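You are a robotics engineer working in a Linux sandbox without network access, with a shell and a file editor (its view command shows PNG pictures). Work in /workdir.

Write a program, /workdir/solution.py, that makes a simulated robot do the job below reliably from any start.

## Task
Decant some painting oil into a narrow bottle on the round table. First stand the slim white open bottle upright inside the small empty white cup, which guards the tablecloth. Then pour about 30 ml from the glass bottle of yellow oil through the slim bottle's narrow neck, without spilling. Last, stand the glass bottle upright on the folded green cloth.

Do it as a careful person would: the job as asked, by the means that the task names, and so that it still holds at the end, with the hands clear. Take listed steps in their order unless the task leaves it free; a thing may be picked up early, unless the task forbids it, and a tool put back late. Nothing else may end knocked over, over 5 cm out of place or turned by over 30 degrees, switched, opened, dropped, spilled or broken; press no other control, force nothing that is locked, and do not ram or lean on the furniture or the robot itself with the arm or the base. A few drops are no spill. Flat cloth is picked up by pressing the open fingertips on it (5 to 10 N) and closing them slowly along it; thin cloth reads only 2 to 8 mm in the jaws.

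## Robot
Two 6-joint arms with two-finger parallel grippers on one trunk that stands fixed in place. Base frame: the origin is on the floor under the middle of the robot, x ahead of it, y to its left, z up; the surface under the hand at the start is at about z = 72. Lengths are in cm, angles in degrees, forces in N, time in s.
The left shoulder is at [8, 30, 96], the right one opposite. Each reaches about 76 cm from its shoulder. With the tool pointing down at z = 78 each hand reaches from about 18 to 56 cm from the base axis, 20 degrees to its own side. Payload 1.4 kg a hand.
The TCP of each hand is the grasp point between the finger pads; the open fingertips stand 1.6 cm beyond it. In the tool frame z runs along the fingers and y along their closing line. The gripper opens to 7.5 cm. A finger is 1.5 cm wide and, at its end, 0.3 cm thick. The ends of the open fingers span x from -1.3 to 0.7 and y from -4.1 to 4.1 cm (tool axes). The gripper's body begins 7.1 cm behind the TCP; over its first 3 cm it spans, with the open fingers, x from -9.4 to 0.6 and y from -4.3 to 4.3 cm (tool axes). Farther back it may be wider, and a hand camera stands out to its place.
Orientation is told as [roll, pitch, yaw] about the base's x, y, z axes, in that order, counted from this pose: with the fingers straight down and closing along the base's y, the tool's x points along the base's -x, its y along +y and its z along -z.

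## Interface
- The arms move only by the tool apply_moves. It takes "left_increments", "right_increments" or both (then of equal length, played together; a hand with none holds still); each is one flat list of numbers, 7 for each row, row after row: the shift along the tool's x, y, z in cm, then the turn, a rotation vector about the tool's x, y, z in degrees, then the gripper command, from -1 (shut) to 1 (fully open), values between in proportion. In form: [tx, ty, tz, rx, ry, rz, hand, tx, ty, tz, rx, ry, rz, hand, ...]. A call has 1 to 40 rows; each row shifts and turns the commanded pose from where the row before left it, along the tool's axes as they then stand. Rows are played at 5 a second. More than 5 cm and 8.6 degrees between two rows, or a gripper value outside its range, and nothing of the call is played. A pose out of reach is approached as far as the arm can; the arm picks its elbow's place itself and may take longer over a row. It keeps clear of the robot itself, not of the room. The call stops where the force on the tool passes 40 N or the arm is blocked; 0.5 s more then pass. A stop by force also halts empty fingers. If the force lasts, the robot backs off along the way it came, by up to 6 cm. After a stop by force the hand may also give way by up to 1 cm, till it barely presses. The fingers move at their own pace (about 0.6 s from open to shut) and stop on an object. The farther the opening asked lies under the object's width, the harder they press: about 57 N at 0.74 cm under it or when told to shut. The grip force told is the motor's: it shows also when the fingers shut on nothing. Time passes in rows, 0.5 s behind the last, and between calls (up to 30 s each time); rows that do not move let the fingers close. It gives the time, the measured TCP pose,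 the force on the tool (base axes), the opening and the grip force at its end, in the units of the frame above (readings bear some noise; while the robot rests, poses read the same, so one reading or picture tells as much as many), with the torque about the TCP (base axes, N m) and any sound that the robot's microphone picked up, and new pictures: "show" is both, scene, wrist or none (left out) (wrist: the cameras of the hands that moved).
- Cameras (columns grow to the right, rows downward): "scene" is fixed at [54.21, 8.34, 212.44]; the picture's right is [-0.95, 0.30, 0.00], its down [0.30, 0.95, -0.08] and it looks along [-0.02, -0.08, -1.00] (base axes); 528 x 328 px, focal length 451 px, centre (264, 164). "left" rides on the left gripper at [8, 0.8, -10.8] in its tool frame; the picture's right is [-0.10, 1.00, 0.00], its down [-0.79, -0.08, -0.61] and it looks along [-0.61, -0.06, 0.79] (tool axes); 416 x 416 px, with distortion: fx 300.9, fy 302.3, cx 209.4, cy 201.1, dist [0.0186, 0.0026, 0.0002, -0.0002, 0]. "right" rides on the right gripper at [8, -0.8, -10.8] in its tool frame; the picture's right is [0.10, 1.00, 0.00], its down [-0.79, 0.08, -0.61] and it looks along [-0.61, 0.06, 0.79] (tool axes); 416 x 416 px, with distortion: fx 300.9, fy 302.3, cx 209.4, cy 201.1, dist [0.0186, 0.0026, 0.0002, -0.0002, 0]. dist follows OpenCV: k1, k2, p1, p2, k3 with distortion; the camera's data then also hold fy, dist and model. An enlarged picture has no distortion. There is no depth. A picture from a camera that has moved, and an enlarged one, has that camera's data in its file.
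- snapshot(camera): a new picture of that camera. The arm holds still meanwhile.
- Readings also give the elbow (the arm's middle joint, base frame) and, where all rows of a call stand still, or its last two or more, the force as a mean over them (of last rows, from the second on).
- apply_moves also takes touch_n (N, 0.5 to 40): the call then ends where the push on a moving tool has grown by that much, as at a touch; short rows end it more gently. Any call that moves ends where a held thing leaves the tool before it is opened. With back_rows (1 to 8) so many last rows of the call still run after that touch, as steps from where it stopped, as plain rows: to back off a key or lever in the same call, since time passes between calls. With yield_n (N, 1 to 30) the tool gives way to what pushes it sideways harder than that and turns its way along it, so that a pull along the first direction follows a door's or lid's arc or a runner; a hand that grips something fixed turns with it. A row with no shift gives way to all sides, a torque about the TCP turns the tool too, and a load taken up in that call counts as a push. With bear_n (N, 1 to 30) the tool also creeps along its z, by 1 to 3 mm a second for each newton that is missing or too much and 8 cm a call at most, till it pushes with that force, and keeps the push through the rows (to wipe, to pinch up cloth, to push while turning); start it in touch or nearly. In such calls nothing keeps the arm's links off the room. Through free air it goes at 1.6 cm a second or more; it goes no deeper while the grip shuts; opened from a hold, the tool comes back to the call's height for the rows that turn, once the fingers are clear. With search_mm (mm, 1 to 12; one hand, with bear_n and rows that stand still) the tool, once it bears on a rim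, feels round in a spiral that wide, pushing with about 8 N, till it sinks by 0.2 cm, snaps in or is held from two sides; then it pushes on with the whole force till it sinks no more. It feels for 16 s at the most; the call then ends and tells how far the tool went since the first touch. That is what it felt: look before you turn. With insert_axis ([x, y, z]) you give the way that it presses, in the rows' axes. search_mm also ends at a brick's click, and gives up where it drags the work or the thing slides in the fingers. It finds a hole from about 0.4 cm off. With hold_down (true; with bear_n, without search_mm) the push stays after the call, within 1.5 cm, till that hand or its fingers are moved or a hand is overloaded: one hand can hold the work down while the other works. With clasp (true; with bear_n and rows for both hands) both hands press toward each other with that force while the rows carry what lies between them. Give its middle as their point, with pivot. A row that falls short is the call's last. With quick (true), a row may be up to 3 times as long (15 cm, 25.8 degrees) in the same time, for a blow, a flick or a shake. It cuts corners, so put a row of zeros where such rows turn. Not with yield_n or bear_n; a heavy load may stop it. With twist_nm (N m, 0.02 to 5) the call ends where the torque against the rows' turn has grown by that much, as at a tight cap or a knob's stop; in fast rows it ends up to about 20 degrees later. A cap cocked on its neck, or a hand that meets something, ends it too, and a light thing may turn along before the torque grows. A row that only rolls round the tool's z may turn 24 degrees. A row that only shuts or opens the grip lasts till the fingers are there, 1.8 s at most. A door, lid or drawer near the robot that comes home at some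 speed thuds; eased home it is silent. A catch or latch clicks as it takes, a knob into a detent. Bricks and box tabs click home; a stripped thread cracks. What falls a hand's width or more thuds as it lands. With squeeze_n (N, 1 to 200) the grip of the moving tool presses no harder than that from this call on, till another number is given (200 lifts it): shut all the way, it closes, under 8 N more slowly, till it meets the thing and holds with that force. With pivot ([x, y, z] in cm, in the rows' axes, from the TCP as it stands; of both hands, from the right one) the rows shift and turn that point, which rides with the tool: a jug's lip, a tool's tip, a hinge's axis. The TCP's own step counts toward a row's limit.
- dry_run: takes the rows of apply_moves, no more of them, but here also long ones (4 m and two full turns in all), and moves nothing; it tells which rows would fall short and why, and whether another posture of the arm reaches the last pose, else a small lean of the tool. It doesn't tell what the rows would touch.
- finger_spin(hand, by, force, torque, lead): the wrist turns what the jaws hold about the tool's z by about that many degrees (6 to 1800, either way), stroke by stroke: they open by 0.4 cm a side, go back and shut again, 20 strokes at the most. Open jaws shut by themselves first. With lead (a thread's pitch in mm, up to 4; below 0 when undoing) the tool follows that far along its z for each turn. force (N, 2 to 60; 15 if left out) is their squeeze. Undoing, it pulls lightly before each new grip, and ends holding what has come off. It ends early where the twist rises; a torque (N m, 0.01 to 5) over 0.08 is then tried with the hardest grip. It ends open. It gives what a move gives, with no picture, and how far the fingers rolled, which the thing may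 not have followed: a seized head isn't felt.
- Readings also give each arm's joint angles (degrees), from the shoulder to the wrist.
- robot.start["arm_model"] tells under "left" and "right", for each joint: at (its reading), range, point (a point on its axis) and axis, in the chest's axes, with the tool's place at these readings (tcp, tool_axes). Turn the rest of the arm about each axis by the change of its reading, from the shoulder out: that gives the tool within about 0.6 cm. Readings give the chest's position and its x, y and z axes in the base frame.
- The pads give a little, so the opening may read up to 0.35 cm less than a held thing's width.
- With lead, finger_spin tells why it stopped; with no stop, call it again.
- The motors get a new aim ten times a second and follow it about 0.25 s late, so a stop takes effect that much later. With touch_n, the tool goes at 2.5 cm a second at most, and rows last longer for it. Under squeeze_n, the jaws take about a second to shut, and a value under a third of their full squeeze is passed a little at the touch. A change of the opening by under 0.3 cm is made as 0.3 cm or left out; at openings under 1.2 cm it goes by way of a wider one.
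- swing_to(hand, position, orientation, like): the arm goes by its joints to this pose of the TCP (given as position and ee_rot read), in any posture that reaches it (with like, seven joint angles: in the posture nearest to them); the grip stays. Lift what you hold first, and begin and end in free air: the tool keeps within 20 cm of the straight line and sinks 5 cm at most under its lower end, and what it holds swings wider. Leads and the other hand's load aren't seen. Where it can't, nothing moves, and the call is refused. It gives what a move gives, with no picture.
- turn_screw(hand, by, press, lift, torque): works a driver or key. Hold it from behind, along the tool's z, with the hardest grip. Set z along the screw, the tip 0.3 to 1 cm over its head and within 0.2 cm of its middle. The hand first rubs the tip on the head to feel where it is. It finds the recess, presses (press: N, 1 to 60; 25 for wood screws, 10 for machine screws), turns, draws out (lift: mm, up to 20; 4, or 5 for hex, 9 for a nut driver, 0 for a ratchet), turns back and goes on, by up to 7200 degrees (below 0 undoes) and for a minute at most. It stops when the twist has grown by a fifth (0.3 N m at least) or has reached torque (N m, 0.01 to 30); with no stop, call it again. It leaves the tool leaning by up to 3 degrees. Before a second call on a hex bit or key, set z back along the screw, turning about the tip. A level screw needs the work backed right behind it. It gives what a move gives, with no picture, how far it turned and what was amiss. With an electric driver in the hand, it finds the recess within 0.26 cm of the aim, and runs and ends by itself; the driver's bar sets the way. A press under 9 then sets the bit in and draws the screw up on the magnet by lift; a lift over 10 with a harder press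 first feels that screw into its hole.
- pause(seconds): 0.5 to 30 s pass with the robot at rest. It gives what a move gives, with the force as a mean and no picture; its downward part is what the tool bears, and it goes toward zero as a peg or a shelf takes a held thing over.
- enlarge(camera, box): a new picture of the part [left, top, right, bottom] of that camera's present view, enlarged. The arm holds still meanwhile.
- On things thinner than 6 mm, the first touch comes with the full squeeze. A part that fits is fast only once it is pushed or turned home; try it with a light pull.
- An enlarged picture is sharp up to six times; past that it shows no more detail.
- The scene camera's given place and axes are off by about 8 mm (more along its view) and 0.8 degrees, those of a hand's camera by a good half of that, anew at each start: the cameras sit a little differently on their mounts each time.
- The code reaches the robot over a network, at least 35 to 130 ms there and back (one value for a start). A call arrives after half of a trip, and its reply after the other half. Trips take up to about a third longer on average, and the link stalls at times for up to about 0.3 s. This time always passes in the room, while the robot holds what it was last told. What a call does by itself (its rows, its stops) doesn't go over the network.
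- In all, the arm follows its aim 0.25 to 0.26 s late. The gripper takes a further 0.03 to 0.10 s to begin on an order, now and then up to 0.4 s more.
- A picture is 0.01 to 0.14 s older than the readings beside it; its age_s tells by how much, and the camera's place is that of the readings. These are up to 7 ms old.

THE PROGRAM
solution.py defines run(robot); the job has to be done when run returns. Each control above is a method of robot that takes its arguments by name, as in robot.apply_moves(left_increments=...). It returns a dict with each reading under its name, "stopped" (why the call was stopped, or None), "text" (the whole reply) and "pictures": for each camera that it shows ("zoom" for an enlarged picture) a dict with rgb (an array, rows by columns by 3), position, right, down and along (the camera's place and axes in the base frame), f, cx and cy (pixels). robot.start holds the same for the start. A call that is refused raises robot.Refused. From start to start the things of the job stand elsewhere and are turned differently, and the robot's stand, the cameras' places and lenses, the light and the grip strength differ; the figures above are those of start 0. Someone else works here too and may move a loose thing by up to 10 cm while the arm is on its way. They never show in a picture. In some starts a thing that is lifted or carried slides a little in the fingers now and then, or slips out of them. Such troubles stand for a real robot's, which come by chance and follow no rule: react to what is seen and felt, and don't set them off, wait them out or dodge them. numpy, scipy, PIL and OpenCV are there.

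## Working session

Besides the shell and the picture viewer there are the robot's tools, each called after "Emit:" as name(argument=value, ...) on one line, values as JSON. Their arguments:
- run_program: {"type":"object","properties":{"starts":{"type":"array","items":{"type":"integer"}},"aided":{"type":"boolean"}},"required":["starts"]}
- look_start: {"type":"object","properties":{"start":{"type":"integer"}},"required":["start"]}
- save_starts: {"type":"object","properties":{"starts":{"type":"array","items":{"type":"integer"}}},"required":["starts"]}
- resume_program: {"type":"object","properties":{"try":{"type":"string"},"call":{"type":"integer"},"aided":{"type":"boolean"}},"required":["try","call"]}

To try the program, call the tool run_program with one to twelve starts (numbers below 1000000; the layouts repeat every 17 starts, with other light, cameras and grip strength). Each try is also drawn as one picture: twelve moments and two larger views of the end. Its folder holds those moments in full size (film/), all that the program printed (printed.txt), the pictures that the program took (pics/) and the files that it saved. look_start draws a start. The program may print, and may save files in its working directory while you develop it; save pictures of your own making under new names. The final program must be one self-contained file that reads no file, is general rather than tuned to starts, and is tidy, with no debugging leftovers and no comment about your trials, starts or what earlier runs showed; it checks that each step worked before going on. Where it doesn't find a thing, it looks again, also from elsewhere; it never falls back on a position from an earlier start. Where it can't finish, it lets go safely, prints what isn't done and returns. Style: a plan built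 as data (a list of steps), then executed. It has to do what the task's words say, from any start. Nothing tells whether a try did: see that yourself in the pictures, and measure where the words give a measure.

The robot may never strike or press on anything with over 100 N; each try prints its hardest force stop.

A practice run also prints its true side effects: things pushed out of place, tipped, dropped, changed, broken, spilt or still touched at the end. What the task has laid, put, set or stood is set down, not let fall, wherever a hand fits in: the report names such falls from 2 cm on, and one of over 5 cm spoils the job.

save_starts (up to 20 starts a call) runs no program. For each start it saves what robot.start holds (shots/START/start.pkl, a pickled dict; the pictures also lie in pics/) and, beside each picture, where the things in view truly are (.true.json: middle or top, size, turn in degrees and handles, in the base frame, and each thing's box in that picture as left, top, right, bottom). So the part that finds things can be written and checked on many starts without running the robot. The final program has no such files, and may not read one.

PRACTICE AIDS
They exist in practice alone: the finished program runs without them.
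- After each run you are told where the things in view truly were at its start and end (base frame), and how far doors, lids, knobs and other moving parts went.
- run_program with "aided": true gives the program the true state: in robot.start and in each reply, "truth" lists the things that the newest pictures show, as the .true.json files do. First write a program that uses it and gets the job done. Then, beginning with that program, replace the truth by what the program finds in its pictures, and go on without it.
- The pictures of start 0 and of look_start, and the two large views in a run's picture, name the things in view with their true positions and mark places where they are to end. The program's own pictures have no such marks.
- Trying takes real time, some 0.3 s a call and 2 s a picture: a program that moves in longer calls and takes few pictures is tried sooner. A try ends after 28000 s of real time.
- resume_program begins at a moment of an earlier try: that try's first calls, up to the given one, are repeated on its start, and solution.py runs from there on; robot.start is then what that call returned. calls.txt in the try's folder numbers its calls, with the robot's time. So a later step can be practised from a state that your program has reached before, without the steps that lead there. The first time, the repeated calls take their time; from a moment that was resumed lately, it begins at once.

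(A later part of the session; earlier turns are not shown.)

```bash
cd /workdir/dev; cat brief.py; cut -c1-210 ../runs/028_start103/trace.txt | sed -n 1,260p
```

```text
"""brief.py RUN...: the gist of traces."""
import sys,glob,re
import numpy as np
np.set_printoptions(suppress=True,precision=2,linewidth=200)
def nums(s): return [float(x) for x in re.findall(r'-?\d+\.?\d*',s)]
for run in sys.argv[1:]:
  for f in sorted(glob.glob(f'/workdir/runs/{run}*/trace.txt'),key=lambda f:nums(f)):
    L=open(f).read().split('\n');print('=====',f.split('/')[-2],*[l for l in L if re.match(r'\d+ t\d+',l)][-1].split()[:2],*[' '.join(l.split()[3:6]) for l in L if 'STANCE' in l],'grips',*['%.2f@%.1f'%(nums(l)[2],nums(l)[5]) for l in L if 'GRIP' in l and len(nums(l))>8])
    G=[];A=[];Q={};head=-9;first=None
    for l in L:
        if any(k in l for k in('MOVED','TEXT','Error','SLID','CLOTH ch')) or ('##' in l and ':' in l): print('  ',l[:170])
        m=re.search(r'see (\w+) sc ([\d.]+) q ([\d.]+)',l)
        if m: Q.setdefault(m[1],[]).append((float(m[3]),float(m[2]),l.split()[0]))
        if 'GAUGE' in l and l[0].isdigit():
            G.append(nums(l[l.index('tilt'):]))
            if G[-1][2]>0.15 and last: A.append(last)
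        if 'AIM' in l and 'true' in l and l[0].isdigit():
            v=nums(l[l.index('gap'):]);last=v[:4]+v[7:11];first=first or last
    print('   q',' '.join('%s %.2f@%s/%.2f'%(k,min(v)[0],min(v)[2],min(x[1] for x in v)) for k,v in Q.items()))
    if G: print('   V',' '.join('%.0f:%.0f'%(x[0],x[3]) for x in G),'maxhead %.2f'%max(x[2] for x in G))
    if A:
        a=np.array(A);print('   gap',a[:,4:7].mean(0),'min',a[:,4:7].min(0),'max',a[:,4:7].max(0),'true-own',(a[:,4:8]-a[:,:4]).mean(0),'first',np.array(first[4:7]))
0 t0   see FINGERS sc 0.96 q 0.98 (0.98 0.98) d [-0.05 -0.2  -0.22] lean [-0. -0. -0.] 
0 t0 mount left [-0.05  0.2  -0.22]
0 t0   see FINGERS sc 1.00 q 1.00 (1.00 1.00) d [ 0.04 -0.14 -0.7 ] lean [ 0. -0.  0.] 
0 t0 mount right [ 0.03  0.14 -0.7 ]
0 t0 ## find the things
1 t0 KEYS snapshot False False None
1 t0 survey 0.74 0.64 0.80 0.93 oil  [41.  -0.5]e[-0.4 -0.3] cup [57. 17.]e[-0.9 -0.9] slim [62.5 25.5]e[-0.6 -1.2] gree [ 55. -13.]e[-1.3 -1.2]
1 t0 ## pick up the slim bottle
2 t8 KEYS apply_moves True True [0.4, -0.5, 0.1]
2 t8 l 9 at [49.1 25.6 91.8] err [-0.14  0.08 -0.09] dq [ 0.1 -0.   0.2  0.2  0.1 -0. ] sl 34 op 7.49
3 t8 watch 0.74 0.62 0.79 0.93 oil  [41.  -0.5]e[-0.4 -0.3] cup [57. 17.]e[-0.9 -0.9] slim [62.5 25.5]e[-0.6 -1.2] gree [ 55. -13.]e[-1.3 -1.2]
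4 t8   see SLIM sc 0.71 q 0.93 (0.17 0.93) d [-2.08 -1.1  -1.09] lean [ 0.4  2.6 -0. ] true-place [ 1.48 -0.1   1.09]
5 t12 l 10 at [54.  21.4 88.1] err [ 0.04 -0.1   0.08] dq [-0.  -0.  -0.1  0.  -0.2  0. ] sl 36 op 7.49
6 t12   see SLIM sc 0.81 q 0.85 (0.88 0.85 0.84 0.84 0.88) d [ 0.75 -0.26 -0.6 ] lean [ 3.7  1.1 -0. ] true-place [0.73 0.16 1.69]
7 t15 l 5 at [57.9 22.5 83.8] err [-0.07 -0.24 -0.03] dq [-0.2 -0.1  0.3 -0.3 -0.1 -0.2] sl 31 op 7.49
8 t15   see SLIM sc 0.79 q 0.95 (0.95 0.53 0.84) d [0.44 0.17 0.29] lean [ 0.1  0.1 -0. ] true-place [ 0.29 -0.01  1.4 ]
9 t18 l 5 at [61.5 24.4 80.6] err [-0.12  0.06  0.02] dq [-0.1 -0.2  0.3  0.   0.4 -0.2] sl 26 op 7.49
10 t18   see SLIM sc 0.64 q 0.82 (0.82 0.18 0.18 0.19 0.10) d [0.25 0.16 0.15] lean [-0.1 -0.   0. ] true-place [ 0.04 -0.17  1.25]
11 t19 l 1 at [62.  24.4 81. ] err [ 0.14 -0.05  0.23] dq [-0.  -0.  -0.5  0.3  0.1 -0.1] sl 26 op 7.49
12 t24 GRIP 2.88 [-0.03  0.03 10.21] bend [ 2.94 -2.17 -2.75]
13 t28 l 14 at [61.6 24.5 91.3] err [-0.21  0.   -0.43] dq [ 0.   0.1  0.5 -0.  -0.2  0.1] sl 19 op 2.88 T [61.6 24.3 89.8] 1
13 t28 ## stand the slim bottle in the cup
14 t34 l 21 at [49.5 26.2 85.6] err [-0.1   0.08 -0.03] dq [ 0.   0.1 -0.2  0.4  0.1 -0. ] sl 32 op 2.88 T [48.8 26.1 83.5] 23
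15 t34 watch 0.74 0.61 0.93 oil  [40.4 -1.5]e[0.2 0.7] cup [56.4 16. ]e[-0.3  0.1] gree [ 54.4 -14. ]e[-0.7 -0.2]
16 t34   inhand true-own [-0.3   0.24  0.52] tilt 23 own 24
16 t34   see CUP sc 0.99 q 1.00 (1.00 1.00) d [-0.42  0.62 -0.56] lean [-3.3  3.5  0. ] true-place [ 0.15 -0.49  0.56]
17 t34   inhand true-own [-0.18  0.38  0.52] tilt 23 own 22
17 t34   flanks q 1.00 foot [-0.01  0.11  0.04] d [-0.1   0.06  0.04]
18 t42 l 27 at [56.  16.5 91.5] err [ 0.06 -0.04 -0.09] dq [ 0.   0.1  0.  -0.2 -0.2  0. ] sl 31 op 2.88 T [56.  15.8 90.1] 2
19 t45 l 10 at [55.9 16.6 86. ] err [-0.05 -0.   -0.08] dq [-0.   0.1 -0.2  0.4  0.   0.1] sl 34 op 2.88 T [55.8 15.9 84.7] 2
20 t45   inhand true-own [-0.11  0.69  1.44] tilt 2 own 0
20 t45   flanks q 0.96 foot [-0.1   0.06  0.  ] d [-0.12 -0.    0.  ]
20 t45   see RIM sc 0.91 q 1.00 (0.55 1.00) d [ 0.5   0.11 -0.78] lean [-0.1  0.1 -0. ] true-place [-0.35 -0.6   1.35]
21 t47 l 2 at [56.7 16.6 86.2] err [ 0.11 -0.07  0.14] dq [-0.1  0.  -0.3  0.1  0.1  0.5] sl 33 op 2.88 T [56.6 16.  84.9] 2
22 t47   inhand true-own [-0.11  0.61  1.42] tilt 2 own 0
22 t47   flanks q 0.97 foot [-0.03  0.08 -0.  ] d [-0.11  0.02 -0.  ]
22 t47   see RIM sc 0.81 q 1.00 (1.00 1.00) d [-0.02 -0.17  0.02] lean [-0.1  0.   0. ] true-place [-0.33 -0.43  1.33]
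23 t49 l 5 at [56.5 16.7 82.2] err [-0.08  0.03 -0.1 ] dq [-0.   0.1  0.1  0.1  0.1  0. ] sl 35 op 2.88 T [56.4 16.1 80.9] 2
24 t51 l 2 at [56.6 16.7 81.9] err [-0.02  0.07 -0.05] dq [ 0.1 -0.   0.1 -0.1  0.  -0.1] sl 35 op 2.88 T [56.5 16.1 80.6] 2
25 t52 l 3 at [56.6 16.6 81.6] err [ 0.07 -0.06  0.08] dq [-0.  -0.1  0.1 -0.3  0.   0. ] sl 35 op 2.88 T [56.6 16.  80.3] 2
26 t54 l 2 at [56.6 16.7 81.2] err [-0.02  0.02  0.1 ] dq [ 0.  -0.2 -0.   0.2 -0.1  0. ] sl 35 op 2.88 T [56.5 16.1 80. ] 2
27 t55 l 3 at [56.8 16.6 81.1] err [ 0.26 -0.04  0.4 ] dq [ 0.1 -0.4  0.1 -0.6 -0.1 -0.1] sl 35 op 2.88 T [56.8 16.  79.9] 1
28 t57 l 3 at [57.1 16.5 81.1] err [ 0.54 -0.11  0.77] dq [ 0.1 -0.6  0.  -1.1 -0.1 -0. ] sl 36 op 2.88 T [57.1 15.9 79.9] 0
29 t58 l 3 at [56.8 16.7 81.2] err [0.2  0.03 0.06] dq [ 0.1  0.   0.1 -0.7  0.  -0. ] sl 35 op 2.88 T [56.7 16.  79.9] 1
31 t63 l 9 at [54.7 17.3 91.3] err [0.18 0.04 0.04] dq [ 0.2  0.2 -0.3 -0.  -0.3  0.1] sl 34 op 7.45
31 t63 ## see that it stands upright
32 t66 l 9 at [43.5 19.1 86.7] err [0.1  0.12 0.12] dq [ 0.2 -0.3  0.3 -0.4 -0.1  0.2] sl 42 op 7.45
33 t66   see CUP sc 0.78 q 0.88 (0.88 0.88 0.88) d [-0.68  0.36  0.22] lean [ 0.  -0.9  0. ] true-place [ 0.45 -0.79  1.11]
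33 t66   see NECK sc 0.78 q 0.91 (0.91 0.91 0.91) d [0.09 0.08 0.08] lean [-0.2  0.  -0. ] 
33 t66 ## pick up the oil bottle
34 t71 l 18 at [31.  33.  99.1] err [ 0.03 -0.02  0.1 ] dq [ 0.  -0.3 -0.  -0.1 -0.  -0.3] sl 5 op 7.45
35 t76 r 19 at [30.1 -9.2 91. ] err [ 0.09 -0.11 -0.04] dq [-0.2 -0.1  0.3 -0.3 -0.2  0.2] sl 49 op 7.49
36 t76 watch 0.73 0.47 0.93 oil  [40.4 -1.3]e[0.2 0.5] cup [55.7 16.9]e[ 0.5 -0.8] gree [ 54.4 -13.8]e[-0.7 -0.4]
37 t76   see OIL sc 0.60 q 0.85 (0.17 0.85) d [0.38 2.4  0.63] lean [ 2. -3.  0.] true-place [-0.17 -1.94 -0.63]
38 t86 r 24 at [42.2 -6.1 86.4] err [-0.09  0.06 -0.02] dq [ 0.2 -0.1  0.   0.1 -0.3  0.2] sl 26 op 7.49
39 t86   see OIL sc 0.33 q 0.85 (0.40 0.85) d [-1.05 -1.34 -0.3 ] lean [ 4.2 -4.5  0. ] true-place [ 0.88 -0.6  -0.33]
40 t88 r 4 at [40.4 -3.9 82.7] err [-0.07 -0.08 -0.07] dq [-0.  -0.1  0.2 -0.  -0.2 -0.1] sl 21 op 7.49
41 t88   see OIL sc 0.60 q 0.84 (0.84 0.84) d [-0.    0.14  0.11] lean [ 0.2 -0.4 -0. ] true-place [ 0.88 -0.74 -0.44]
42 t90 r 5 at [39.5  0.  79.6] err [-0.22  0.06  0.11] dq [ 0.1 -0.1  0.2  0.1  0.4  0.1] sl 13 op 7.49
43 t90   see OIL sc 0.46 q 0.76 (0.43 0.76 0.77) d [-0.02  0.25  0.19] lean [ 0.1 -0.   0. ] true-place [ 0.9  -0.99 -0.64]
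44 t92 r 1 at [39.7  0.3 79.8] err [0.01 0.07 0.02] dq [ 0.   0.1 -0.1 -0.1  0.2 -0.2] sl 13 op 7.49
45 t94 GRIP 5.62 [-0.06  0.01  7.13] bend [3.65 0.34 4.27]
46 t97 r 9 at [39.9  0.2 86.8] err [0.19 0.02 0.03] dq [-0.  -0.  -0.1 -0.3 -0.2  0.3] sl 13 op 5.62 T [40.7 -0.8 86. ] 1
47 t97   inhand true-own [ 1.08  0.59 -0.8 ] tilt 1 own 0
47 t97   see COLLAR sc 0.52 q 1.00 (1.00 1.00) d [0.06 0.04 0.04] lean [ 0.  0. -0.] 
47 t97 ## pour 30 ml into the slim bottle
48 t97 watch 0.47 0.93 cup [55.7 17.2]e[ 0.5 -1.1] gree [ 54.4 -13.5]e[-0.7 -0.7]
49 t102 l 17 at [52.1 30.6 84.5] err [0.14 0.05 0.02] dq [-0.1 -0.  -0.1 -0.3  0.3 -0.1] sl 29 op 7.45
50 t102   see CUP sc 0.76 q 0.86 (0.27 0.86 0.86 0.49) d [ 0.62 -1.3   0.99] lean [-5.4  4.5 -0. ] true-place [-0.14  0.23  0.12]
51 t105 l 4 at [51.4 29.  85.1] err [ 0.01  0.12 -0.3 ] dq [ 0.   0.4 -0.1 -0.1  0.4  0.1] sl 29 op 7.45
52 t105   see CUP sc 0.83 q 0.90 (0.90 0.90 0.90) d [0.24 0.01 0.11] lean [0.7 0.6 0. ] true-place [-0.38  0.22  0.01]
52 t105 STANCE 165 10 52 watch [-10.08  25.76  -0.81]
55 t120    TEXT stopped in row 30 (right hand): the arm was blocked; the commanded pose is now the measured one
55 t120 r 56 at [62.5 13.6 86. ] err [-0.8  -0.6  -3.07] dq [ 0.   1.   0.6  3.7 -0.4 -0.1] sl 12 op 5.62 T [63.3 12.5 83.8] 49
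55 t120 ## setback: stopped in row 30 (right hand): the arm was blocked; the commanded pose is now the measured one
55 t120 ## free the hands after a setback
56 t123 l 9 at [50.4 30.9 94.9] err [-0.05 -0.02 -0.52] dq [-0.2  0.2  0.7 -0.7  0.4 -0.3] sl 17 op 7.45
57 t128 l 16 at [31.  32.9 99.1] err [-0.01 -0.12  0.11] dq [-0.3  0.  -0.3  0.3  0.  -0.2] sl 7 op 7.45
60 t146 r 66 at [ 37.1 -20.9  90.5] err [ 0.05  0.01 -0.66] dq [ 0.   1.1  0.7 -2.   0.1  0.1] sl 25 op 5.62 T [ 37.8 -21.1  90.2] 1
60 t146 ## pour 30 ml into the slim bottle
61 t146 watch 0.51 0.93 cup [56.6 15.9]e[-0.4  0.2] gree [ 54.4 -13.5]e[-0.7 -0.7]
62 t151 l 16 at [51.9 29.  85.6] err [0.2  0.14 0.04] dq [ 0.2  0.2 -0.4 -0.  -0.2  0.3] sl 28 op 7.45
63 t151   see CUP sc 0.82 q 0.91 (0.91 0.91 0.91) d [ 0.06 -0.09  0.24] lean [0.9 0.3 0. ] true-place [-0.44  0.31 -0.23]
64 t153 l 3 at [51.7 29.  85.6] err [-0.01  0.14 -0.16] dq [ 0.2  0.3 -0.1  0.1 -0.   0.1] sl 28 op 7.45
65 t153   see CUP sc 0.83 q 0.91 (0.91 0.91 0.91) d [-0.08 -0.04  0.04] lean [ 0.  0. -0.] true-place [-0.36  0.35 -0.27]
65 t153 STANCE 165 10 52 watch [-9.79 25.81 -0.51]
69 t172 r 66 at [63.2 14.  89. ] err [-0.03 -0.15 -0.12] dq [-0.  -0.3  0.6 -0.1 -0.3 -0.5] sl 12 op 5.62 T [64.2 12.8 86.5] 53
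70 t172   inhand true-own [ 0.58 -1.32 -2.49] tilt 53 own 52
70 t172   see COLLAR sc 0.59 q 0.96 (0.96 0.96) d [0.07 0.02 0.04] lean [0. 0. 0.] 
70 t172   see NECK sc 0.23 q 0.91 (0.14 0.91 0.89) d [-0.93  1.45  1.4 ] lean [ 2.6 -0.8  0. ] 
70 t172 AIM gap [-1.72  1.19  2.19] tilt 52.3 mouth [55.7  17.21 90.19] true [-1.76  1.17  2.44] tilt 53
71 t172 KEYS enlarge False False None
71 t172   see BAND sc 0.94 q 1.00 (0.27 1.00) d [0.31 0.16 0.01] lean [-0.3 -0.5 -0.1] 
71 t172 GAUGE tilt 52.3 level -1.90 head -2.34 V 197.0 off [ 1.26 -1.22 -2.43] 
72 t176 r 4 at [62.6 15.4 90.2] err [ 0.01 -0.03 -0.21] dq [ 0.   0.1  0.5 -0.8 -0.2 -0.1] sl 14 op 5.62 T [63.6 14.4 87.7] 58
73 t176   inhand true-own [ 0.38 -1.56 -2.42] tilt 58 own 57
73 t176   see COLLAR sc 0.57 q 0.91 (0.91 0.91 0.91) d [0.05 0.04 0.06] lean [0. 0. 0.] 
73 t176   see NECK sc 0.34 q 0.91 (0.91 0.91 0.90) d [-0.12  0.01  0.15] lean [ 2.4 -0.5  0. ] 
73 t176 AIM gap [-0.57 -0.01  2.75] tilt 57.3 mouth [55.58 17.21 90.34] true [-0.5  -0.18  3.07] tilt 58
74 t176   see BAND sc 0.94 q 0.96 (0.96 0.96) d [ 0.02  0.01 -0.17] lean [-0.2 -0.4 -0.1] 
74 t176 GAUGE tilt 57.3 level -1.68 head -1.91 V 194.4 off [ 1.28 -1.21 -2.61] 
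75 t179 r 4 at [62.6 15.4 90.4] err [-0.06 -0.   -0.06] dq [ 0.1 -0.1  0.5 -0.4 -0.1  0.1] sl 15 op 5.62 T [63.8 14.2 87.7] 63
76 t179   inhand true-own [ 0.45 -1.88 -2.58] tilt 62 own 62
76 t179   see COLLAR sc 0.72 q 0.86 (0.86 0.86) d [ 0.07 -0.02 -0.03] lean [0. 0. 0.] 
76 t179   see NECK sc 0.36 q 0.91 (0.91 0.91 0.91) d [-0.18  0.07 -0.04] lean [ 2.5 -0.4  0. ] 
76 t179 AIM gap [-0.59  0.04  2.37] tilt 62.0 mouth [55.4  17.29 90.3 ] true [-0.57 -0.03  2.5 ] tilt 62
77 t179   see BAND sc 0.90 q 0.98 (0.32 0.98) d [ 0.07  0.02 -0.19] lean [-0.1 -0.4 -0. ] 
77 t179 GAUGE tilt 62.0 level -1.43 head -1.46 V 192.2 off [ 1.35 -1.19 -2.8 ] 
78 t181 r 4 at [62.8 15.4 90.7] err [ 0.16 -0.    0.35] dq [-0.1  0.  -0.7  0.3  0.2 -0. ] sl 17 op 5.62 T [64.1 14.3 88. ] 68
79 t181   inhand true-own [ 0.35 -1.96 -2.43] tilt 68 own 67
79 t181   see COLLAR sc 0.64 q 0.87 (0.87 0.87) d [0.04 0.04 0.03] lean [0. 0. 0.] 
79 t181   see NECK sc 0.45 q 0.84 (0.84 0.84 0.84) d [-0.08  0.03  0.09] lean [ 2.2 -0.3  0. ] 
79 t181 AIM gap [-0.68 -0.01  1.94] tilt 67.1 mouth [55.33 17.31 90.4 ] true [-0.63 -0.18  2.17] tilt 68
80 t181   see BAND sc 0.92 q 0.96 (0.92 0.96) d [ 0.02  0.03 -0.08] lean [-0.1 -0.4  0.1] 
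80 t181 GAUGE tilt 67.1 level -0.97 head -0.77 V 195.3 off [ 1.38 -1.16 -2.88] 
81 t184 r 2 at [62.7 15.4 90.2] err [ 0.01  0.01 -0.1 ] dq [ 0.   0.1 -0.2  0.2 -0.   0. ] sl 17 op 5.62 T [63.8 14.5 87.5] 70
82 t184   inhand true-own [ 0.16 -2.15 -2.21] tilt 70 own 70
82 t184   see COLLAR sc 0.72 q 0.88 (0.88 0.88) d [0.08 0.01 0.06] lean [ 0.  0. -0.] 
82 t184   see NECK sc 0.54 q 0.79 (0.79 0.79 0.79 0.79 0.79) d [ 0.11 -0.21  0.01] lean [ 2.9 -0.   0. ] 
82 t184 AIM gap [-0.3  -0.2   1.22] tilt 69.5 mouth [55.43 17.1  90.4 ] true [-0.24 -0.33  1.42] tilt 70
83 t184   see BAND sc 0.93 q 0.94 (0.94 0.94) d [0.01 0.05 0.12] lean [-0.  -0.4  0.2] 
83 t184 GAUGE tilt 69.5 level -0.73 head -0.43 V 197.8 off [ 1.39 -1.11 -2.76] 
84 t186 r 2 at [62.9 15.1 89.9] err [ 0.05 -0.11 -0.51] dq [-0.   0.4 -0.   0.2 -0.4  0.1] sl 18 op 5.62 T [64.1 14.  87.3] 72
85 t186   inhand true-own [ 0.28 -2.06 -2.27] tilt 72 own 71
85 t186   see COLLAR sc 0.70 q 0.89 (0.89 0.89) d [0.03 0.03 0.05] lean [ 0.  0. -0.] 
85 t186   see NECK sc 0.48 q 0.86 (0.86 0.86 0.86 0.86) d [-0.15  0.15 -0.1 ] lean [ 1.7 -0.4  0. ] 
85 t186 AIM gap [-0.72  0.14  0.83] tilt 70.8 mouth [55.28 17.26 90.3 ] true [-0.62  0.02  0.97] tilt 72
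86 t186   see BAND sc 0.89 q 0.94 (0.94 0.94) d [0.04 0.03 0.11] lean [-0.1 -0.7  0.2] 
86 t186 GAUGE tilt 70.8 level -0.63 head -0.28 V 197.7 off [ 1.42 -1.08 -2.64] 
87 t188 r 1 at [62.7 15.5 90.2] err [-0.    0.14 -0.22] dq [ 0.1  0.5 -0.4 -0.1 -0.1 -0.1] sl 18 op 5.62 T [63.9 14.4 87.6] 73
88 t188   inhand true-own [ 0.3  -2.09 -2.21] tilt 73 own 72
88 t188   see COLLAR sc 0.72 q 0.87 (0.87 0.87) d [ 0.07 -0.01  0.08] lean [ 0.  0. -0.] 
88 t188   see NECK sc 0.52 q 0.75 (0.79 0.75 0.79 0.77 0.77) d [ 0.   -0.01  0.02] lean [2.6 0.  0. ] 
88 t188 AIM gap [-0.41 -0.14  0.95] tilt 71.9 mouth [55.28 17.25 90.32] true [-0.3  -0.24  1.14] tilt 73
89 t188   see BAND sc 0.92 q 0.96 (0.96 0.96) d [-0.02  0.01 -0.04] lean [-0.1 -0.4  0. ] 
89 t188 GAUGE tilt 71.9 level -0.54 head -0.14 V 197.9 off [ 1.41 -1.06 -2.68] 
90 t188   inhand true-own [ 0.3  -2.09 -2.21] tilt 73 own 72
90 t188   see COLLAR sc 0.72 q 0.89 (0.89 0.89) d [ 0.07 -0.04  0.09] lean [ 0.  0. -0.] 
90 t188   see NECK sc 0.54 q 0.75 (0.79 0.75 0.79 0.77 0.77) d [ 0.   -0.02  0.02] lean [2.6 0.  0. ] 
90 t188 AIM gap [-0.4  -0.15  0.94] tilt 71.9 mouth [55.29 17.23 90.33] true [-0.3  -0.24  1.14] tilt 73
91 t191 r 2 at [62.6 15.1 90.4] err [-0.08 -0.18 -0.31] dq [-0.1 -0.1  0.8 -0.5  0.1 -0. ] sl 18 op 5.62 T [63.8 14.3 87.9] 75
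92 t191   inhand true-own [ 0.05 -2.13 -1.99] tilt 75 own 74
92 t191   see COLLAR sc 0.71 q 0.88 (0.88 0.88) d [0.03 0.03 0.08] lean [0. 0. 0.] 
92 t191   see NECK sc 0.48 q 0.83 (0.83 0.83 0.83 0.83) d [ 0.06 -0.14 -0.  ] lean [ 1.6 -0.3 -0. ] 
92 t191 AIM gap [-0.34  0.07  0.91] tilt 74.2 mouth [55.34 17.09 90.33] true [-0.2  -0.13  1.19] tilt 75
93 t191   see BAND sc 0.93 q 0.97 (0.97 0.97) d [0.02 0.02 0.03] lean [-0.1 -0.7  0.2] 
93 t191 GAUGE tilt 74.2 level -0.38 head 0.12 V 196.8 off [ 1.42 -1.05 -2.65] poured 1.0
94 t193    TEXT stopped in row 3 (right hand): the arm was blocked; the commanded pose is now the measured one
94 t193 r 1 at [62.4 14.9 89.2] err [-0.38 -0.23 -1.68] dq [0.  0.2 0.5 2.6 0.1 0.3] sl 18 op 5.62 T [63.6 13.9 86.8] 74
94 t193 ## pouring is broken off: stopped in row 3 (right hand): the arm was blocked; the commanded pose is now the measured one
95 t196 MOVED empty varnish bottle [56.5 16.1 79.9] -> [54.3 17.4 79.9] tilt 21
95 t196    TEXT stopped in row 6 (right hand): the arm was blocked; the commanded pose is now the measured one
95 t196 r 4 at [61.8 14.6 86.1] err [-0.82 -0.6  -3.6 ] dq [-0.   1.2 -0.5  6.4 -0.1 -1.2] sl 17 op 5.62 T [62.8 13.4 83.8] 63
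96 t199 MOVED empty varnish bottle [54.3 17.4 79.9] -> [54.4 17.  79.6] tilt 29
96 t199 r 9 at [61.9 15.3 92. ] err [-0.02 -0.05  0.32] dq [-0.  -0.4  0.1  0.3  0.  -0.2] sl 11 op 5.62 T [63.  14.2 89.5] 53
96 t199 ## setback: stopped in row 6 (right hand): the arm was blocked; the commanded pose is now the measured one
96 t199 ## free the hands after a setback
97 t201 l 9 at [50.8 30.7 95.6] err [-0.02 -0.08 -0.17] dq [-0.2 -0.2  0.6 -0.6  0.2 -0.6] sl 15 op 7.45
98 t206 l 16 at [30.9 32.9 99.1] err [-0.13 -0.15  0.11] dq [-0.2 -0.1 -0.1  0.4 -0.  -0.2] sl 7 op 7.45
101 t224 r 69 at [ 37.2 -20.9  91. ] err [ 0.21  0.   -0.13] dq [ 0.1  0.8 -0.5 -0.   0.1  0.2] sl 19 op 5.62 T [ 37.9 -21.1  90.7] 1
101 t224 ## pour 30 ml into the slim bottle
102 t224 watch 0.44 0.93 cup [56.6 15.7]e[-0.4  0.4] gree [ 54.4 -13.5]e[-0.7 -0.7]
103 t230 l 15 at [51.9 29.  86. ] err [0.26 0.22 0.16] dq [ 0.2  0.3 -0.8  0.4  0.   0.4] sl 28 op 7.45
104 t230   see CUP sc 0.85 q 0.88 (0.88 0.88 0.88) d [0.05 0.07 0.11] lean [0.1 0.5 0. ] true-place [-0.41  0.28 -0.38]
105 t233 l 3 at [51.6 28.9 85.9] err [-0.1   0.08 -0.05] dq [ 0.1  0.   0.1  0.2 -0.1  0.4] sl 27 op 7.45
106 t233   see CUP sc 0.85 q 0.87 (0.87 0.87 0.87) d [ 0.   -0.1  -0.03] lean [-0.1 -0.3 -0. ] true-place [-0.41  0.38 -0.35]
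106 t233 STANCE 165 10 52 watch [-9.9  25.82 -0.28]
110 t252 r 72 at [63.4 14.  89.2] err [ 0.03 -0.06  0.15] dq [-0.1 -0.1 -0.1  0.4  0.   0.1] sl 12 op 5.62 T [64.3 12.9 86.8] 52
111 t252   inhand true-own [ 0.57 -1.28 -2.47] tilt 52 own 52
111 t252   see COLLAR sc 0.59 q 0.96 (0.96 0.96) d [ 0.05 -0.    0.03] lean [0. 0. 0.] 
111 t252   see NECK sc 0.15 q 0.54 (0.05 0.47 0.54 0.49 0.45) d [-1.46  0.16 -0.32] lean [ 0.  0. -0.] 
112 t256 r 3 at [63.2 14.1 87.9] err [-0.07  0.02  0.16] dq [ 0.  -0.2 -0.2  0.6  0.1 -0.1] sl 12 op 5.62 T [64.2 12.9 85.5] 52
113 t256   inhand true-own [ 0.64 -1.29 -2.49] tilt 52 own 52
113 t256   see COLLAR sc 0.59 q 0.92 (0.92 0.92 0.92) d [0.05 0.01 0.06] lean [0. 0. 0.] 
113 t256   see NECK sc 0.16 q 0.50 (0.08 0.50 0.36 0.36 0.41) d [-2.49 -0.3   1.15] lean [ 0.1  0.  -0. ] 
113 t256 ## setback: the slim bottle's neck is not where it was expected
113 t256 ## free the hands after a setback
114 t262 l 9 at [50.9 30.6 95.8] err [ 0.13 -0.23 -0.21] dq [-0.4  0.1  0.2 -0.7  0.1 -0.7] sl 14 op 7.45
115 t266 l 16 at [30.8 33.  99. ] err [-0.19  0.02 -0.03] dq [ 0.  -0.   0.2  0.3  0.1  0.3] sl 6 op 7.45
118 t285 r 72 at [ 37.1 -21.   91.1] err [ 0.12 -0.09 -0.05] dq [ 0.  -0.3  0.3 -0.8 -0.6  0.2] sl 19 op 5.62 T [ 37.8 -21.2  90.8] 1
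118 t285 ## pour 30 ml into the slim bottle
119 t285 watch 0.44 0.93 cup [56.6 15.7]e[-0.4  0.4] gree [ 54.4 -13.5]e[-0.7 -0.7]
120 t291 l 15 at [51.8 28.9 85.9] err [0.16 0.17 0.02] dq [ 0.2  0.2 -0.3 -0.1 -0.1  0.3] sl 28 op 7.45
121 t291   see CUP sc 0.85 q 0.88 (0.88 0.88 0.88) d [ 0.    0.01 -0.06] lean [-0.1 -0.1  0. ] true-place [-0.41  0.37 -0.29]
122 t291   see CUP sc 0.86 q 0.88 (0.88 0.88 0.88) d [-0.    0.04  0.02] lean [ 0.1 -0.1  0. ] true-place [-0.41  0.33 -0.31]
122 t291 STANCE 165 10 52 watch [-9.69 25.75 -0.26]
126 t311 r 72 at [63.4 14.1 89. ] err [ 0.12 -0.02 -0.05] dq [-0.1  0.4 -0.6  0.2  0.1 -0.2] sl 12 op 5.62 T [64.4 12.9 86.5] 53
127 t311   inhand true-own [ 0.64 -1.36 -2.55] tilt 53 own 52
127 t311   see COLLAR sc 0.56 q 0.93 (0.93 0.93) d [0.03 0.02 0.03] lean [0. 0. 0.] 
127 t311   see NECK sc 0.14 q 0.50 (0.07 0.50 0.49 0.43 0.42) d [-1.64  0.21 -0.04] lean [0.1 0.1 0. ] 
128 t315 r 3 at [63.5 14.2 87.8] err [0.14 0.03 0.06] dq [-0.1  0.4 -0.9  0.3  0.1 -0.2] sl 12 op 5.62 T [64.4 12.9 85.4] 53
129 t315   inhand true-own [ 0.71 -1.31 -2.48] tilt 53 own 52
129 t315   see COLLAR sc 0.57 q 0.90 (0.90 0.90 0.90) d [0.05 0.03 0.04] lean [0. 0. 0.] 
129 t315   see NECK sc 0.15 q 0.50 (0.08 0.50 0.44 0.43 0.40) d [-1.99 -0.08  0.17] lean [-0.1 -0.2  0. ] 
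129 t315 ## setback: the slim bottle's neck is not where it was expected
129 t315 ## free the hands after a setback
130 t320 l 9 at [50.6 30.7 95.8] err [-0.14 -0.05 -0.17] dq [-0.1 -0.2  0.6 -0.3  0.2 -0.3] sl 15 op 7.45
131 t324 l 16 at [30.9 32.9 99. ] err [-0.14 -0.08  0.05] dq [ 0.  -0.1  0.   0.3 -0.2 -0. ] sl 7 op 7.45
134 t344 r 72 at [ 37.1 -20.9  90.9] err [ 0.06  0.03 -0.19] dq [ 0.2 -0.2  0.7 -1.5 -0.5  0.5] sl 19 op 5.62 T [ 37.8 -21.1  90.6] 1
134 t344 ## pour 30 ml into the slim bottle
135 t344 watch 0.45 0.93 cup [56.6 15.8]e[-0.4  0.3] gree [ 54.4 -13.5]e[-0.7 -0.7]
136 t350 l 15 at [52.1 29.  86.1] err [0.4  0.2  0.27] dq [ 0.2  0.  -0.6 -0.2 -0.   0.1] sl 28 op 7.45
137 t350   see CUP sc 0.85 q 0.88 (0.88 0.88 0.88) d [ 0.05  0.04 -0.11] lean [-0.1 -0.   0. ] true-place [-0.46  0.29 -0.2 ]
138 t350   see CUP sc 0.85 q 0.88 (0.88 0.88 0.88) d [-0.03  0.01 -0.04] lean [-0.1 -0.1 -0. ] true-place [-0.43  0.28 -0.16]
138 t350 STANCE 165 10 52 watch [-9.51 25.76  0.14]
142 t370 r 72 at [63.2 14.2 88.8] err [-0.09 -0.03 -0.3 ] dq [-0.1  0.4 -0.7  1.2  0.4 -0.3] sl 12 op 5.62 T [64.2 13.  86.4] 52
143 t370   inhand true-own [ 0.59 -1.24 -2.45] tilt 52 own 52
143 t370   see COLLAR sc 0.57 q 0.93 (0.93 0.93) d [0.05 0.03 0.08] lean [0. 0. 0.] 
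143 t370   see NECK sc 0.15 q 0.55 (0.06 0.55 0.40 0.40 0.43) d [-2.18 -0.3   1.02] lean [ 0.2  0.  -0. ] 
143 t370 AIM gap [-2.43 -0.82  2.53] tilt 51.5 mouth [54.54 15.59 89.76] true [-4.13  1.32  2.76] tilt 52
144 t370   see BAND sc 0.88 q 0.71 (0.18 0.71 0.71) d [-1.23 -0.65 -0.3 ] lean [ 0.4 -0.2  0.6] 
144 t370 GAUGE tilt 51.5 level -1.89 head -2.37 V 198.6 off [ 0.96 -0.35 -2.44] 
145 t376 r 4 at [61.5 13.8 89.4] err [ 0.06 -0.01 -0.6 ] dq [-0.1  0.8 -0.4 -0.2  0.2 -0.2] sl 15 op 5.62 T [62.5 12.8 86.9] 58
146 t376   inhand true-own [ 0.38 -1.49 -2.39] tilt 58 own 57
146 t376   see COLLAR sc 0.61 q 0.92 (0.92 0.92) d [0.03 0.   0.06] lean [0. 0. 0.] 
146 t376   see NECK sc 0.14 q 0.42 (0.08 0.42 0.39 0.33) d [-1.36  0.35 -0.24] lean [-0.1  0.1 -0. ] 
147 t378 r 4 at [61.1 13.8 90.5] err [-0.07 -0.09 -0.63] dq [-0.1  0.5 -0.1  0.3  0.4 -0.2] sl 12 op 5.62 T [62.2 12.5 87.9] 52
147 t378 ## setback: the slim bottle's neck is not where it was expected
147 t378 ## free the hands after a setback
148 t381 l 9 at [50.9 30.7 95.5] err [ 0.11 -0.03 -0.45] dq [-0.1  0.7 -0.1 -0.2 -0.   0. ] sl 15 op 7.45
149 t386 l 16 at [30.8 32.9 99.2] err [-0.21 -0.11  0.16] dq [-0.1 -0.4  0.2  0.3 -0.1  0.1] sl 7 op 7.45
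152 t404 r 66 at [ 37.  -20.9  91. ] err [-0.08  0.07 -0.16] dq [ 0.2 -0.   0.5 -0.7 -0.2  0.2] sl 13 op 5.62 T [ 37.6 -21.   90.5] 0
153 t411 r 27 at [39.6  0.2 85.9] err [-0.13 -0.07  0.09] dq [-0.  -0.3  0.2  0.3  0.  -0.2] sl 16 op 5.62 T [40.4 -0.8 85.2] 0
154 t413 r 7 at [40.   0.4 80.2] err [ 0.31  0.11 -0.01] dq [-0.   0.4 -0.5 -0.5  0.1  0.1] sl 16 op 5.62 T [40.8 -0.6 79.6] 0
155 t415 r 2 at [39.8  0.3 79.9] err [0.12 0.07 0.1 ] dq [ 0.1 -0.2  0.1 -0.4 -0.3  0.2] sl 16 op 5.62 T [40.6 -0.7 79.3] 0
156 t416 r 2 at [40.   0.4 79.8] err [0.32 0.13 0.35] dq [-0.  -0.2 -0.6  0.3  0.   0.2] sl 16 op 5.62 T [40.9 -0.7 79.2] 0
157 t417 r 2 at [40.   0.3 79.8] err [0.31 0.07 0.73] dq [-0.1 -0.8 -0.4  0.6  0.4  0.1] sl 16 op 5.62 T [40.8 -0.7 79.2] 1
158 t419 r 3 at [39.9  0.2 79.7] err [ 0.2  -0.02 -0.07] dq [-0.1  0.3 -0.5  0.3 -0.2 -0.1] sl 16 op 5.62 T [40.8 -0.8 79.2] 0
160 t423 r 9 at [40.  -2.  89.5] err [-0.28 -0.13 -0.23] dq [ 0.  -0.2  0.7  0.1 -0.3  0.4] sl 20 op 7.49
161 t430 r 28 at [ 30.6 -32.8  99. ] err [-0.37  0.21 -0.04] dq [ 0.2 -1.3  1.4 -0.6  0.2  0.4] sl 10 op 7.49
161 t430 ## not done: pour 30 ml into the slim bottle; stand the oil bottle on the cloth; take the hands clear
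```

View /workdir/runs/028_start103/film.png

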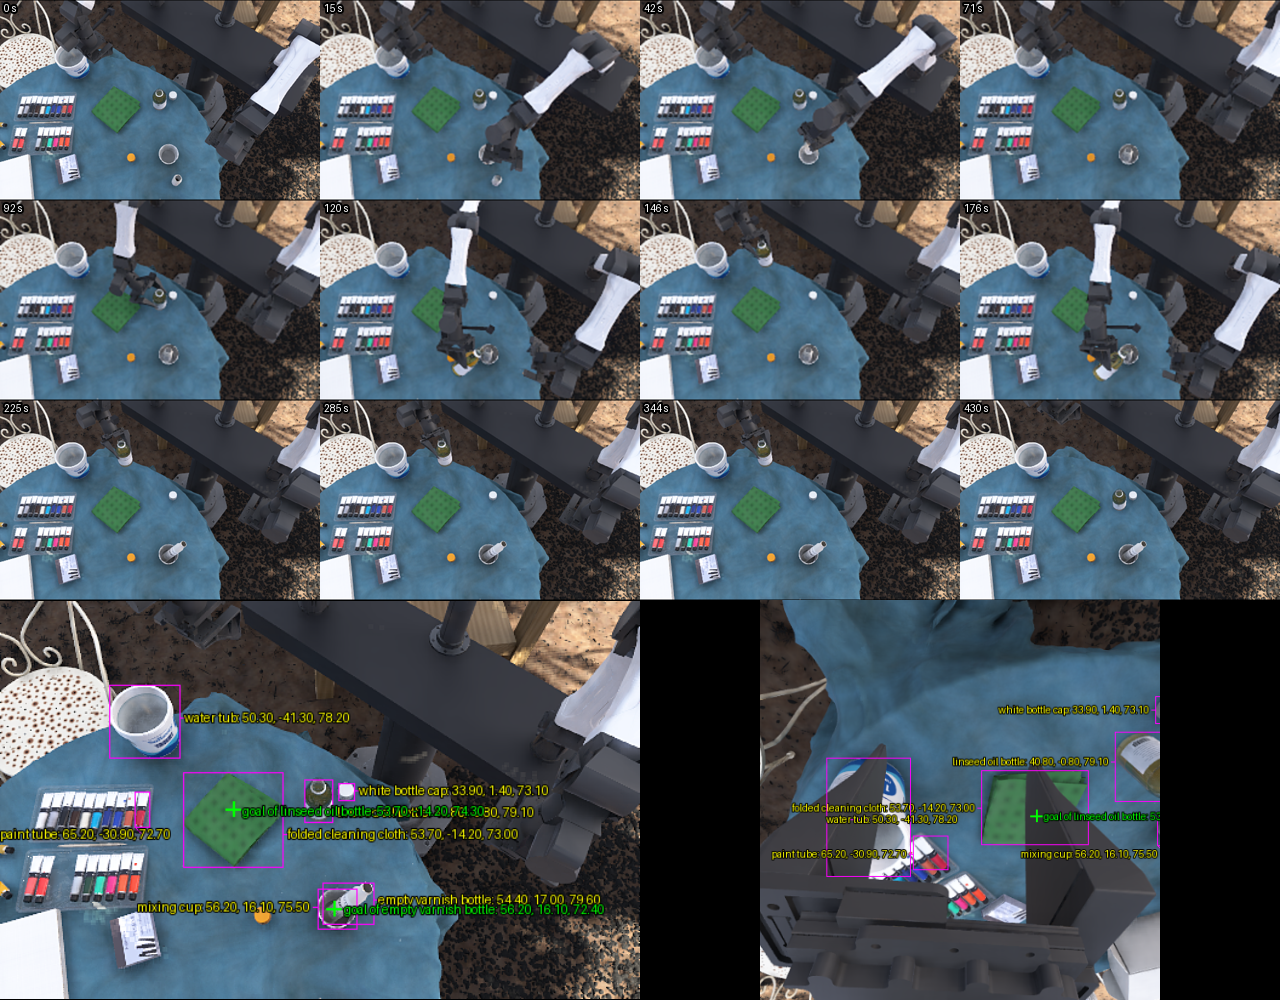

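```bash
cd /workdir/dev; ls ../runs/028_start103; head -c 1500 ../runs/028_start103/calls.txt; echo; grep -n "^ *9[3-6]" ../runs/028_start103/calls.txt | cut -c1-900; python brief.py 028 | cut -c1-330
```

```text
calls.txt
film
film.png
pics
printed.txt
solution.py
trace.pkl
trace.txt
1 0.6 s snapshot
2 8.2 s apply_moves
3 8.2 s snapshot
4 8.9 s snapshot
5 12.4 s apply_moves
6 12.4 s snapshot
7 15.0 s apply_moves
8 15.1 s snapshot
9 17.5 s apply_moves
10 17.6 s snapshot
11 19.2 s apply_moves
12 24.3 s apply_moves
13 28.1 s apply_moves
14 33.7 s apply_moves
15 33.7 s snapshot
16 34.3 s snapshot
17 34.9 s snapshot
18 42.2 s apply_moves
19 45.2 s apply_moves
20 45.3 s snapshot
21 47.1 s apply_moves
22 47.1 s snapshot
23 49.3 s apply_moves
24 50.7 s apply_moves
25 52.4 s apply_moves
26 53.8 s apply_moves
27 55.4 s apply_moves
28 56.9 s apply_moves
29 58.5 s apply_moves
30 60.2 s apply_moves
31 63.0 s apply_moves
32 65.9 s apply_moves
33 66.0 s snapshot
34 71.3 s apply_moves
35 76.4 s apply_moves
36 76.4 s snapshot
37 77.0 s snapshot
38 85.9 s apply_moves
39 85.9 s snapshot
40 88.1 s apply_moves
41 88.1 s snapshot
42 90.4 s apply_moves
43 90.4 s snapshot
44 92.0 s apply_moves
45 94.2 s apply_moves
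46 96.9 s apply_moves
47 97.0 s snapshot
48 97.1 s snapshot
49 102.3 s apply_moves
50 102.4 s snapshot
51 104.9 s apply_moves
52 105.0 s snapshot
53 105.8 s snapshot
54 113.3 s apply_moves
55 120.5 s apply_moves
56 123.2 s apply_moves
57 127.8 s apply_moves
58 134.8 s apply_moves
59 140.2 s apply_moves
60 145.6 s apply_moves
61 145.7 s snapshot
62 150.7 s apply_moves
63 150.8 s snapshot
64 153.4 s apply_moves
65 153.5 s snapshot
66 154.3 s snapshot
67 160.8 s apply_moves
68 166.2 s apply_moves
69 171.6 s apply_moves
70 171.7 s snapshot
71 173.9 s enlarge
72 176.0 s ap
93:93 191.4 s enlarge
94:94 193.3 s apply_moves
95:95 195.6 s apply_moves
96:96 198.6 s apply_moves
===== 028_start103 161 t430 165 10 52 165 10 52 165 10 52 165 10 52 165 10 52 grips 2.88@10.2 5.62@7.1
   55 t120    TEXT stopped in row 30 (right hand): the arm was blocked; the commanded pose is now the measured one
   55 t120 ## setback: stopped in row 30 (right hand): the arm was blocked; the commanded pose is now the measured one
   94 t193    TEXT stopped in row 3 (right hand): the arm was blocked; the commanded pose is now the measured one
   94 t193 ## pouring is broken off: stopped in row 3 (right hand): the arm was blocked; the commanded pose is now the measured one
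   95 t196 MOVED empty varnish bottle [56.5 16.1 79.9] -> [54.3 17.4 79.9] tilt 21
   95 t196    TEXT stopped in row 6 (right hand): the arm was blocked; the commanded pose is now the measured one
   96 t199 MOVED empty varnish bottle [54.3 17.4 79.9] -> [54.4 17.  79.6] tilt 29
   96 t199 ## setback: stopped in row 6 (right hand): the arm was blocked; the commanded pose is now the measured one
   113 t256 ## setback: the slim bottle's neck is not where it was expected
   129 t315 ## setback: the slim bottle's neck is not where it was expected
   147 t378 ## setback: the slim bottle's neck is not where it was expected
   161 t430 ## not done: pour 30 ml into the slim bottle; stand the oil bottle on the cloth; take the hands clear
   q FINGERS 0.98@0/0.96 SLIM 0.82@10/0.64 CUP 0.86@50/0.76 RIM 1.00@22/0.81 NECK 0.42@146/0.14 OIL 0.76@43/0.33 COLLAR 0.86@76/0.52 BAND 0.71@144/0.88
   V 52:197 57:194 62:192 67:195 70:198 71:198 72:198 74:197 52:199 maxhead 0.12
===== 028_start104 140 t220 175 5 52 grips 2.92@10.0 5.71@7.4
   127 t194 CLOTH changed 1 green 197 true [  0.7  -1.4 -14.8]
   128 t194 SLID oil bottle [-0.16  0.1   0.54] 0.05
   135 t203 CLOTH changed 1 green 185 true [ 0.6 -1.5 -8.3]
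   136 t205 MOVED linseed oil bottle [ 59.9 -15.8  81.3] -> [ 60.1 -15.2  81.2] tilt 0
   q FINGERS 0.97@0/0.96 SLIM 0.58@4/0.57 CUP 0.87@53/0.78 RIM 0.97@20/0.84 NECK 0.75@69/0.35 OIL 0.87@138/0.49 COLLAR 0.89@60/0.49 BAND 0.76@98/0.42
   V 52:180 57:180 62:182 67:180 71:180 72:180 74:179 76:179 78:177 79:178 80:176 80:174 81:167 81:161 81:162 82:159 83:155 83:152 72:154 75:152 76:152 78:151 maxhead 0.56
   gap [-0.25  0.02  1.32] min [-0.39 -0.08  1.09] max [-0.17  0.05  1.53] true-own [ 0.17  0.07  0.13 -1.27] first [ 0.56 -0.43  4.78]
===== 028_start107 136 t217 155 10 58 grips 2.91@10.5 5.75@7.1
   121 t188 CLOTH changed 0 green 192 true [  0.4  -1.1 -16.3]
   131 t201 CLOTH changed 0 green 192 true [ 0.4 -1.2 -8.2]
   q FINGERS 0.99@0/0.96 SLIM 0.80@6/0.60 CUP 0.88@49/0.77 RIM 1.00@21/0.84 NECK 0.76@103/0.09 OIL 0.89@42/0.55 COLLAR 0.80@97/0.58 BAND 0.70@58/0.58
   V 58:180 63:179 68:178 72:180 73:179 74:180 77:179 78:178 79:178 80:173 81:169 81:167 82:163 82:154 82:153 82:153 82:150 72:149 75:152 77:147 78:147 maxhead 0.55
   gap [-0.41  0.12  1.34] min [-0.54 -0.05  0.99] max [-0.31  0.27  1.61] true-own [ 0.05  0.13  0.12 -0.4 ] first [-0.02 -0.18  4.09]
===== 028_start108 144 t232 165 10 52 grips 2.89@9.8 5.68@6.6
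   35 t75 MOVED mixing cup [58.   6.6 75.5] -> [57.8  6.  75.5] tilt 0
   130 t203 CLOTH changed 0 green 186 true [  0.2  -0.4 -15.9]
   139 t216 CLOTH changed 0 green 162 true [-0.1 -0.4 -8.2]
   q FINGERS 0.98@0/0.99 SLIM 0.74@8/0.69 CUP 0.80@16/0.81 RIM 0.87@20/0.87 NECK 0.76@89/0.20 OIL 0.81@46/0.51 COLLAR 0.88@92/0.82 BAND 0.83@71/0.58
   V 51:201 57:202 62:205 66:204 68:205 70:204 72:202 74:204 76:201 76:196 77:191 77:192 78:189 79:184 79:178 79:178 79:177 79:174 69:170 73:171 74:173 76:173 maxhead 0.51
   gap [-0.47  0.15  1.29] min [-0.56  0.09  1.09] max [-0.35  0.22  1.49] true-own [-0.02  0.16  0.05  0.61] first [-0.71 -0.31  4.46]
===== 028_start114 145 t229 170 10 52 grips 2.90@10.2 5.69@7.0
   130 t201 CLOTH changed 0 green 189 true [ -0.6  -0.7 -15.5]
   140 t214 CLOTH changed 0 green 171 true [-0.7 -0.8 -8.2]
   q FINGERS 0.95@0/0.96 SLIM 0.85@12/0.64 CUP 0.90@53/0.79 RIM 1.00@23/0.98 NECK 0.76@79/0.06 OIL 0.86@38/0.48 COLLAR 0.85@66/0.63 BAND 0.89@101/0.80
   V 52:172 56:172 62:172 67:173 71:174 73:174 75:175 77:175 78:172 80:174 81:171 81:166 82:163 82:155 82:153 82:152 83:147 83:146 83:144 73:144 76:144 77:145 79:145 maxhead 0.61
   gap [-0.36 -0.    1.34] min [-0.46 -0.05  1.11] max [-0.27  0.07  1.61] true-own [ 0.08  0.01  0.15 -0.51] first [0.19 0.13 4.07]
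===== 028_start115 146 t226 170 5 52 grips 2.92@9.5 5.68@7.3
   132 t198 CLOTH changed 1 green 195 true [ -0.7  -1.5 -14.9]
   141 t210 CLOTH changed 1 green 172 true [-0.8 -1.5 -8.2]
   q FINGERS 0.98@0/0.97 SLIM 0.82@8/0.35 CUP 0.88@34/0.74 RIM 1.00@20/1.00 NECK 0.83@34/0.04 OIL 0.86@42/0.54 COLLAR 0.81@85/0.53 BAND 0.88@92/0.79
   V 51:173 57:173 62:173 67:174 71:176 73:176 74:175 77:174 78:175 80:173 81:168 81:165 82:159 83:154 83:150 82:149 82:148 82:147 82:148 83:145 73:144 76:145 77:144 79:144 maxhead 0.54
   gap [-0.35  0.02  1.39] min [-0.58 -0.11  1.21] max [-0.18  0.18  1.81] true-own [ 0.09  0.03  0.14 -0.03] first [-0.73  0.12  3.37]
===== 028_start116 143 t220 165 10 52 grips 2.93@9.9 5.72@6.8
   130 t194 CLOTH changed 0 green 180 true [  0.6   0.1 -14.6]
   138 t203 CLOTH changed 0 green 168 true [ 0.7  0.4 -8.2]
   q FINGERS 0.98@0/0.89 SLIM 0.83@10/0.55 CUP 0.76@16/0.80 RIM 0.90@20/0.84 NECK 0.85@35/0.09 OIL 0.88@39/0.45 COLLAR 0.83@113/0.65 BAND 0.85@105/0.78
   V 51:207 57:206 62:205 66:205 68:204 70:203 70:204 73:208 74:207 75:204 76:200 77:194 77:191 78:187 78:182 79:182 79:181 80:176 80:175 69:175 72:175 74:174 76:174 maxhead 0.51
   gap [-0.41 -0.08  1.32] min [-0.59 -0.21  0.89] max [-0.11  0.07  1.51] true-own [ 0.   -0.04  0.15 -1.02] first [-0.03 -0.2   3.78]
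===== 028_start117 169 t234 160 10 52 grips 2.94@10.2 5.73@7.0
   157 t209 CLOTH changed 0 green 197 true [  0.6  -1.  -14.4]
   164 t218 CLOTH changed 0 green 168 true [ 0.3 -1.1 -8.2]
   q FINGERS 0.98@0/0.95 SLIM 0.82@10/0.58 CUP 0.90@53/0.77 RIM 1.00@22/0.89 NECK 0.86@34/0.13 OIL 0.68@38/0.46 COLLAR 0.83@106/0.56 BAND 0.75@107/0.63
   V 52:212 56:213 62:213 65:215 66:213 68:213 71:215 72:213 73:211 74:211 75:208 76:203 77:192 76:193 77:190 77:190 78:187 78:184 69:187 71:186 73:188 73:188 76:189 77:188 77:188 78:185 78:185 78:184 68:184 71:184 73:183 74:183 maxhead 0.47
   gap [-0.46 -0.13  1.3 ] min [-0.64 -0.24  0.97] max [-0.34  0.02  1.81] true-own [-0.04 -0.13  0.13  0.06] first [-0.27  0.07  2.86]
```

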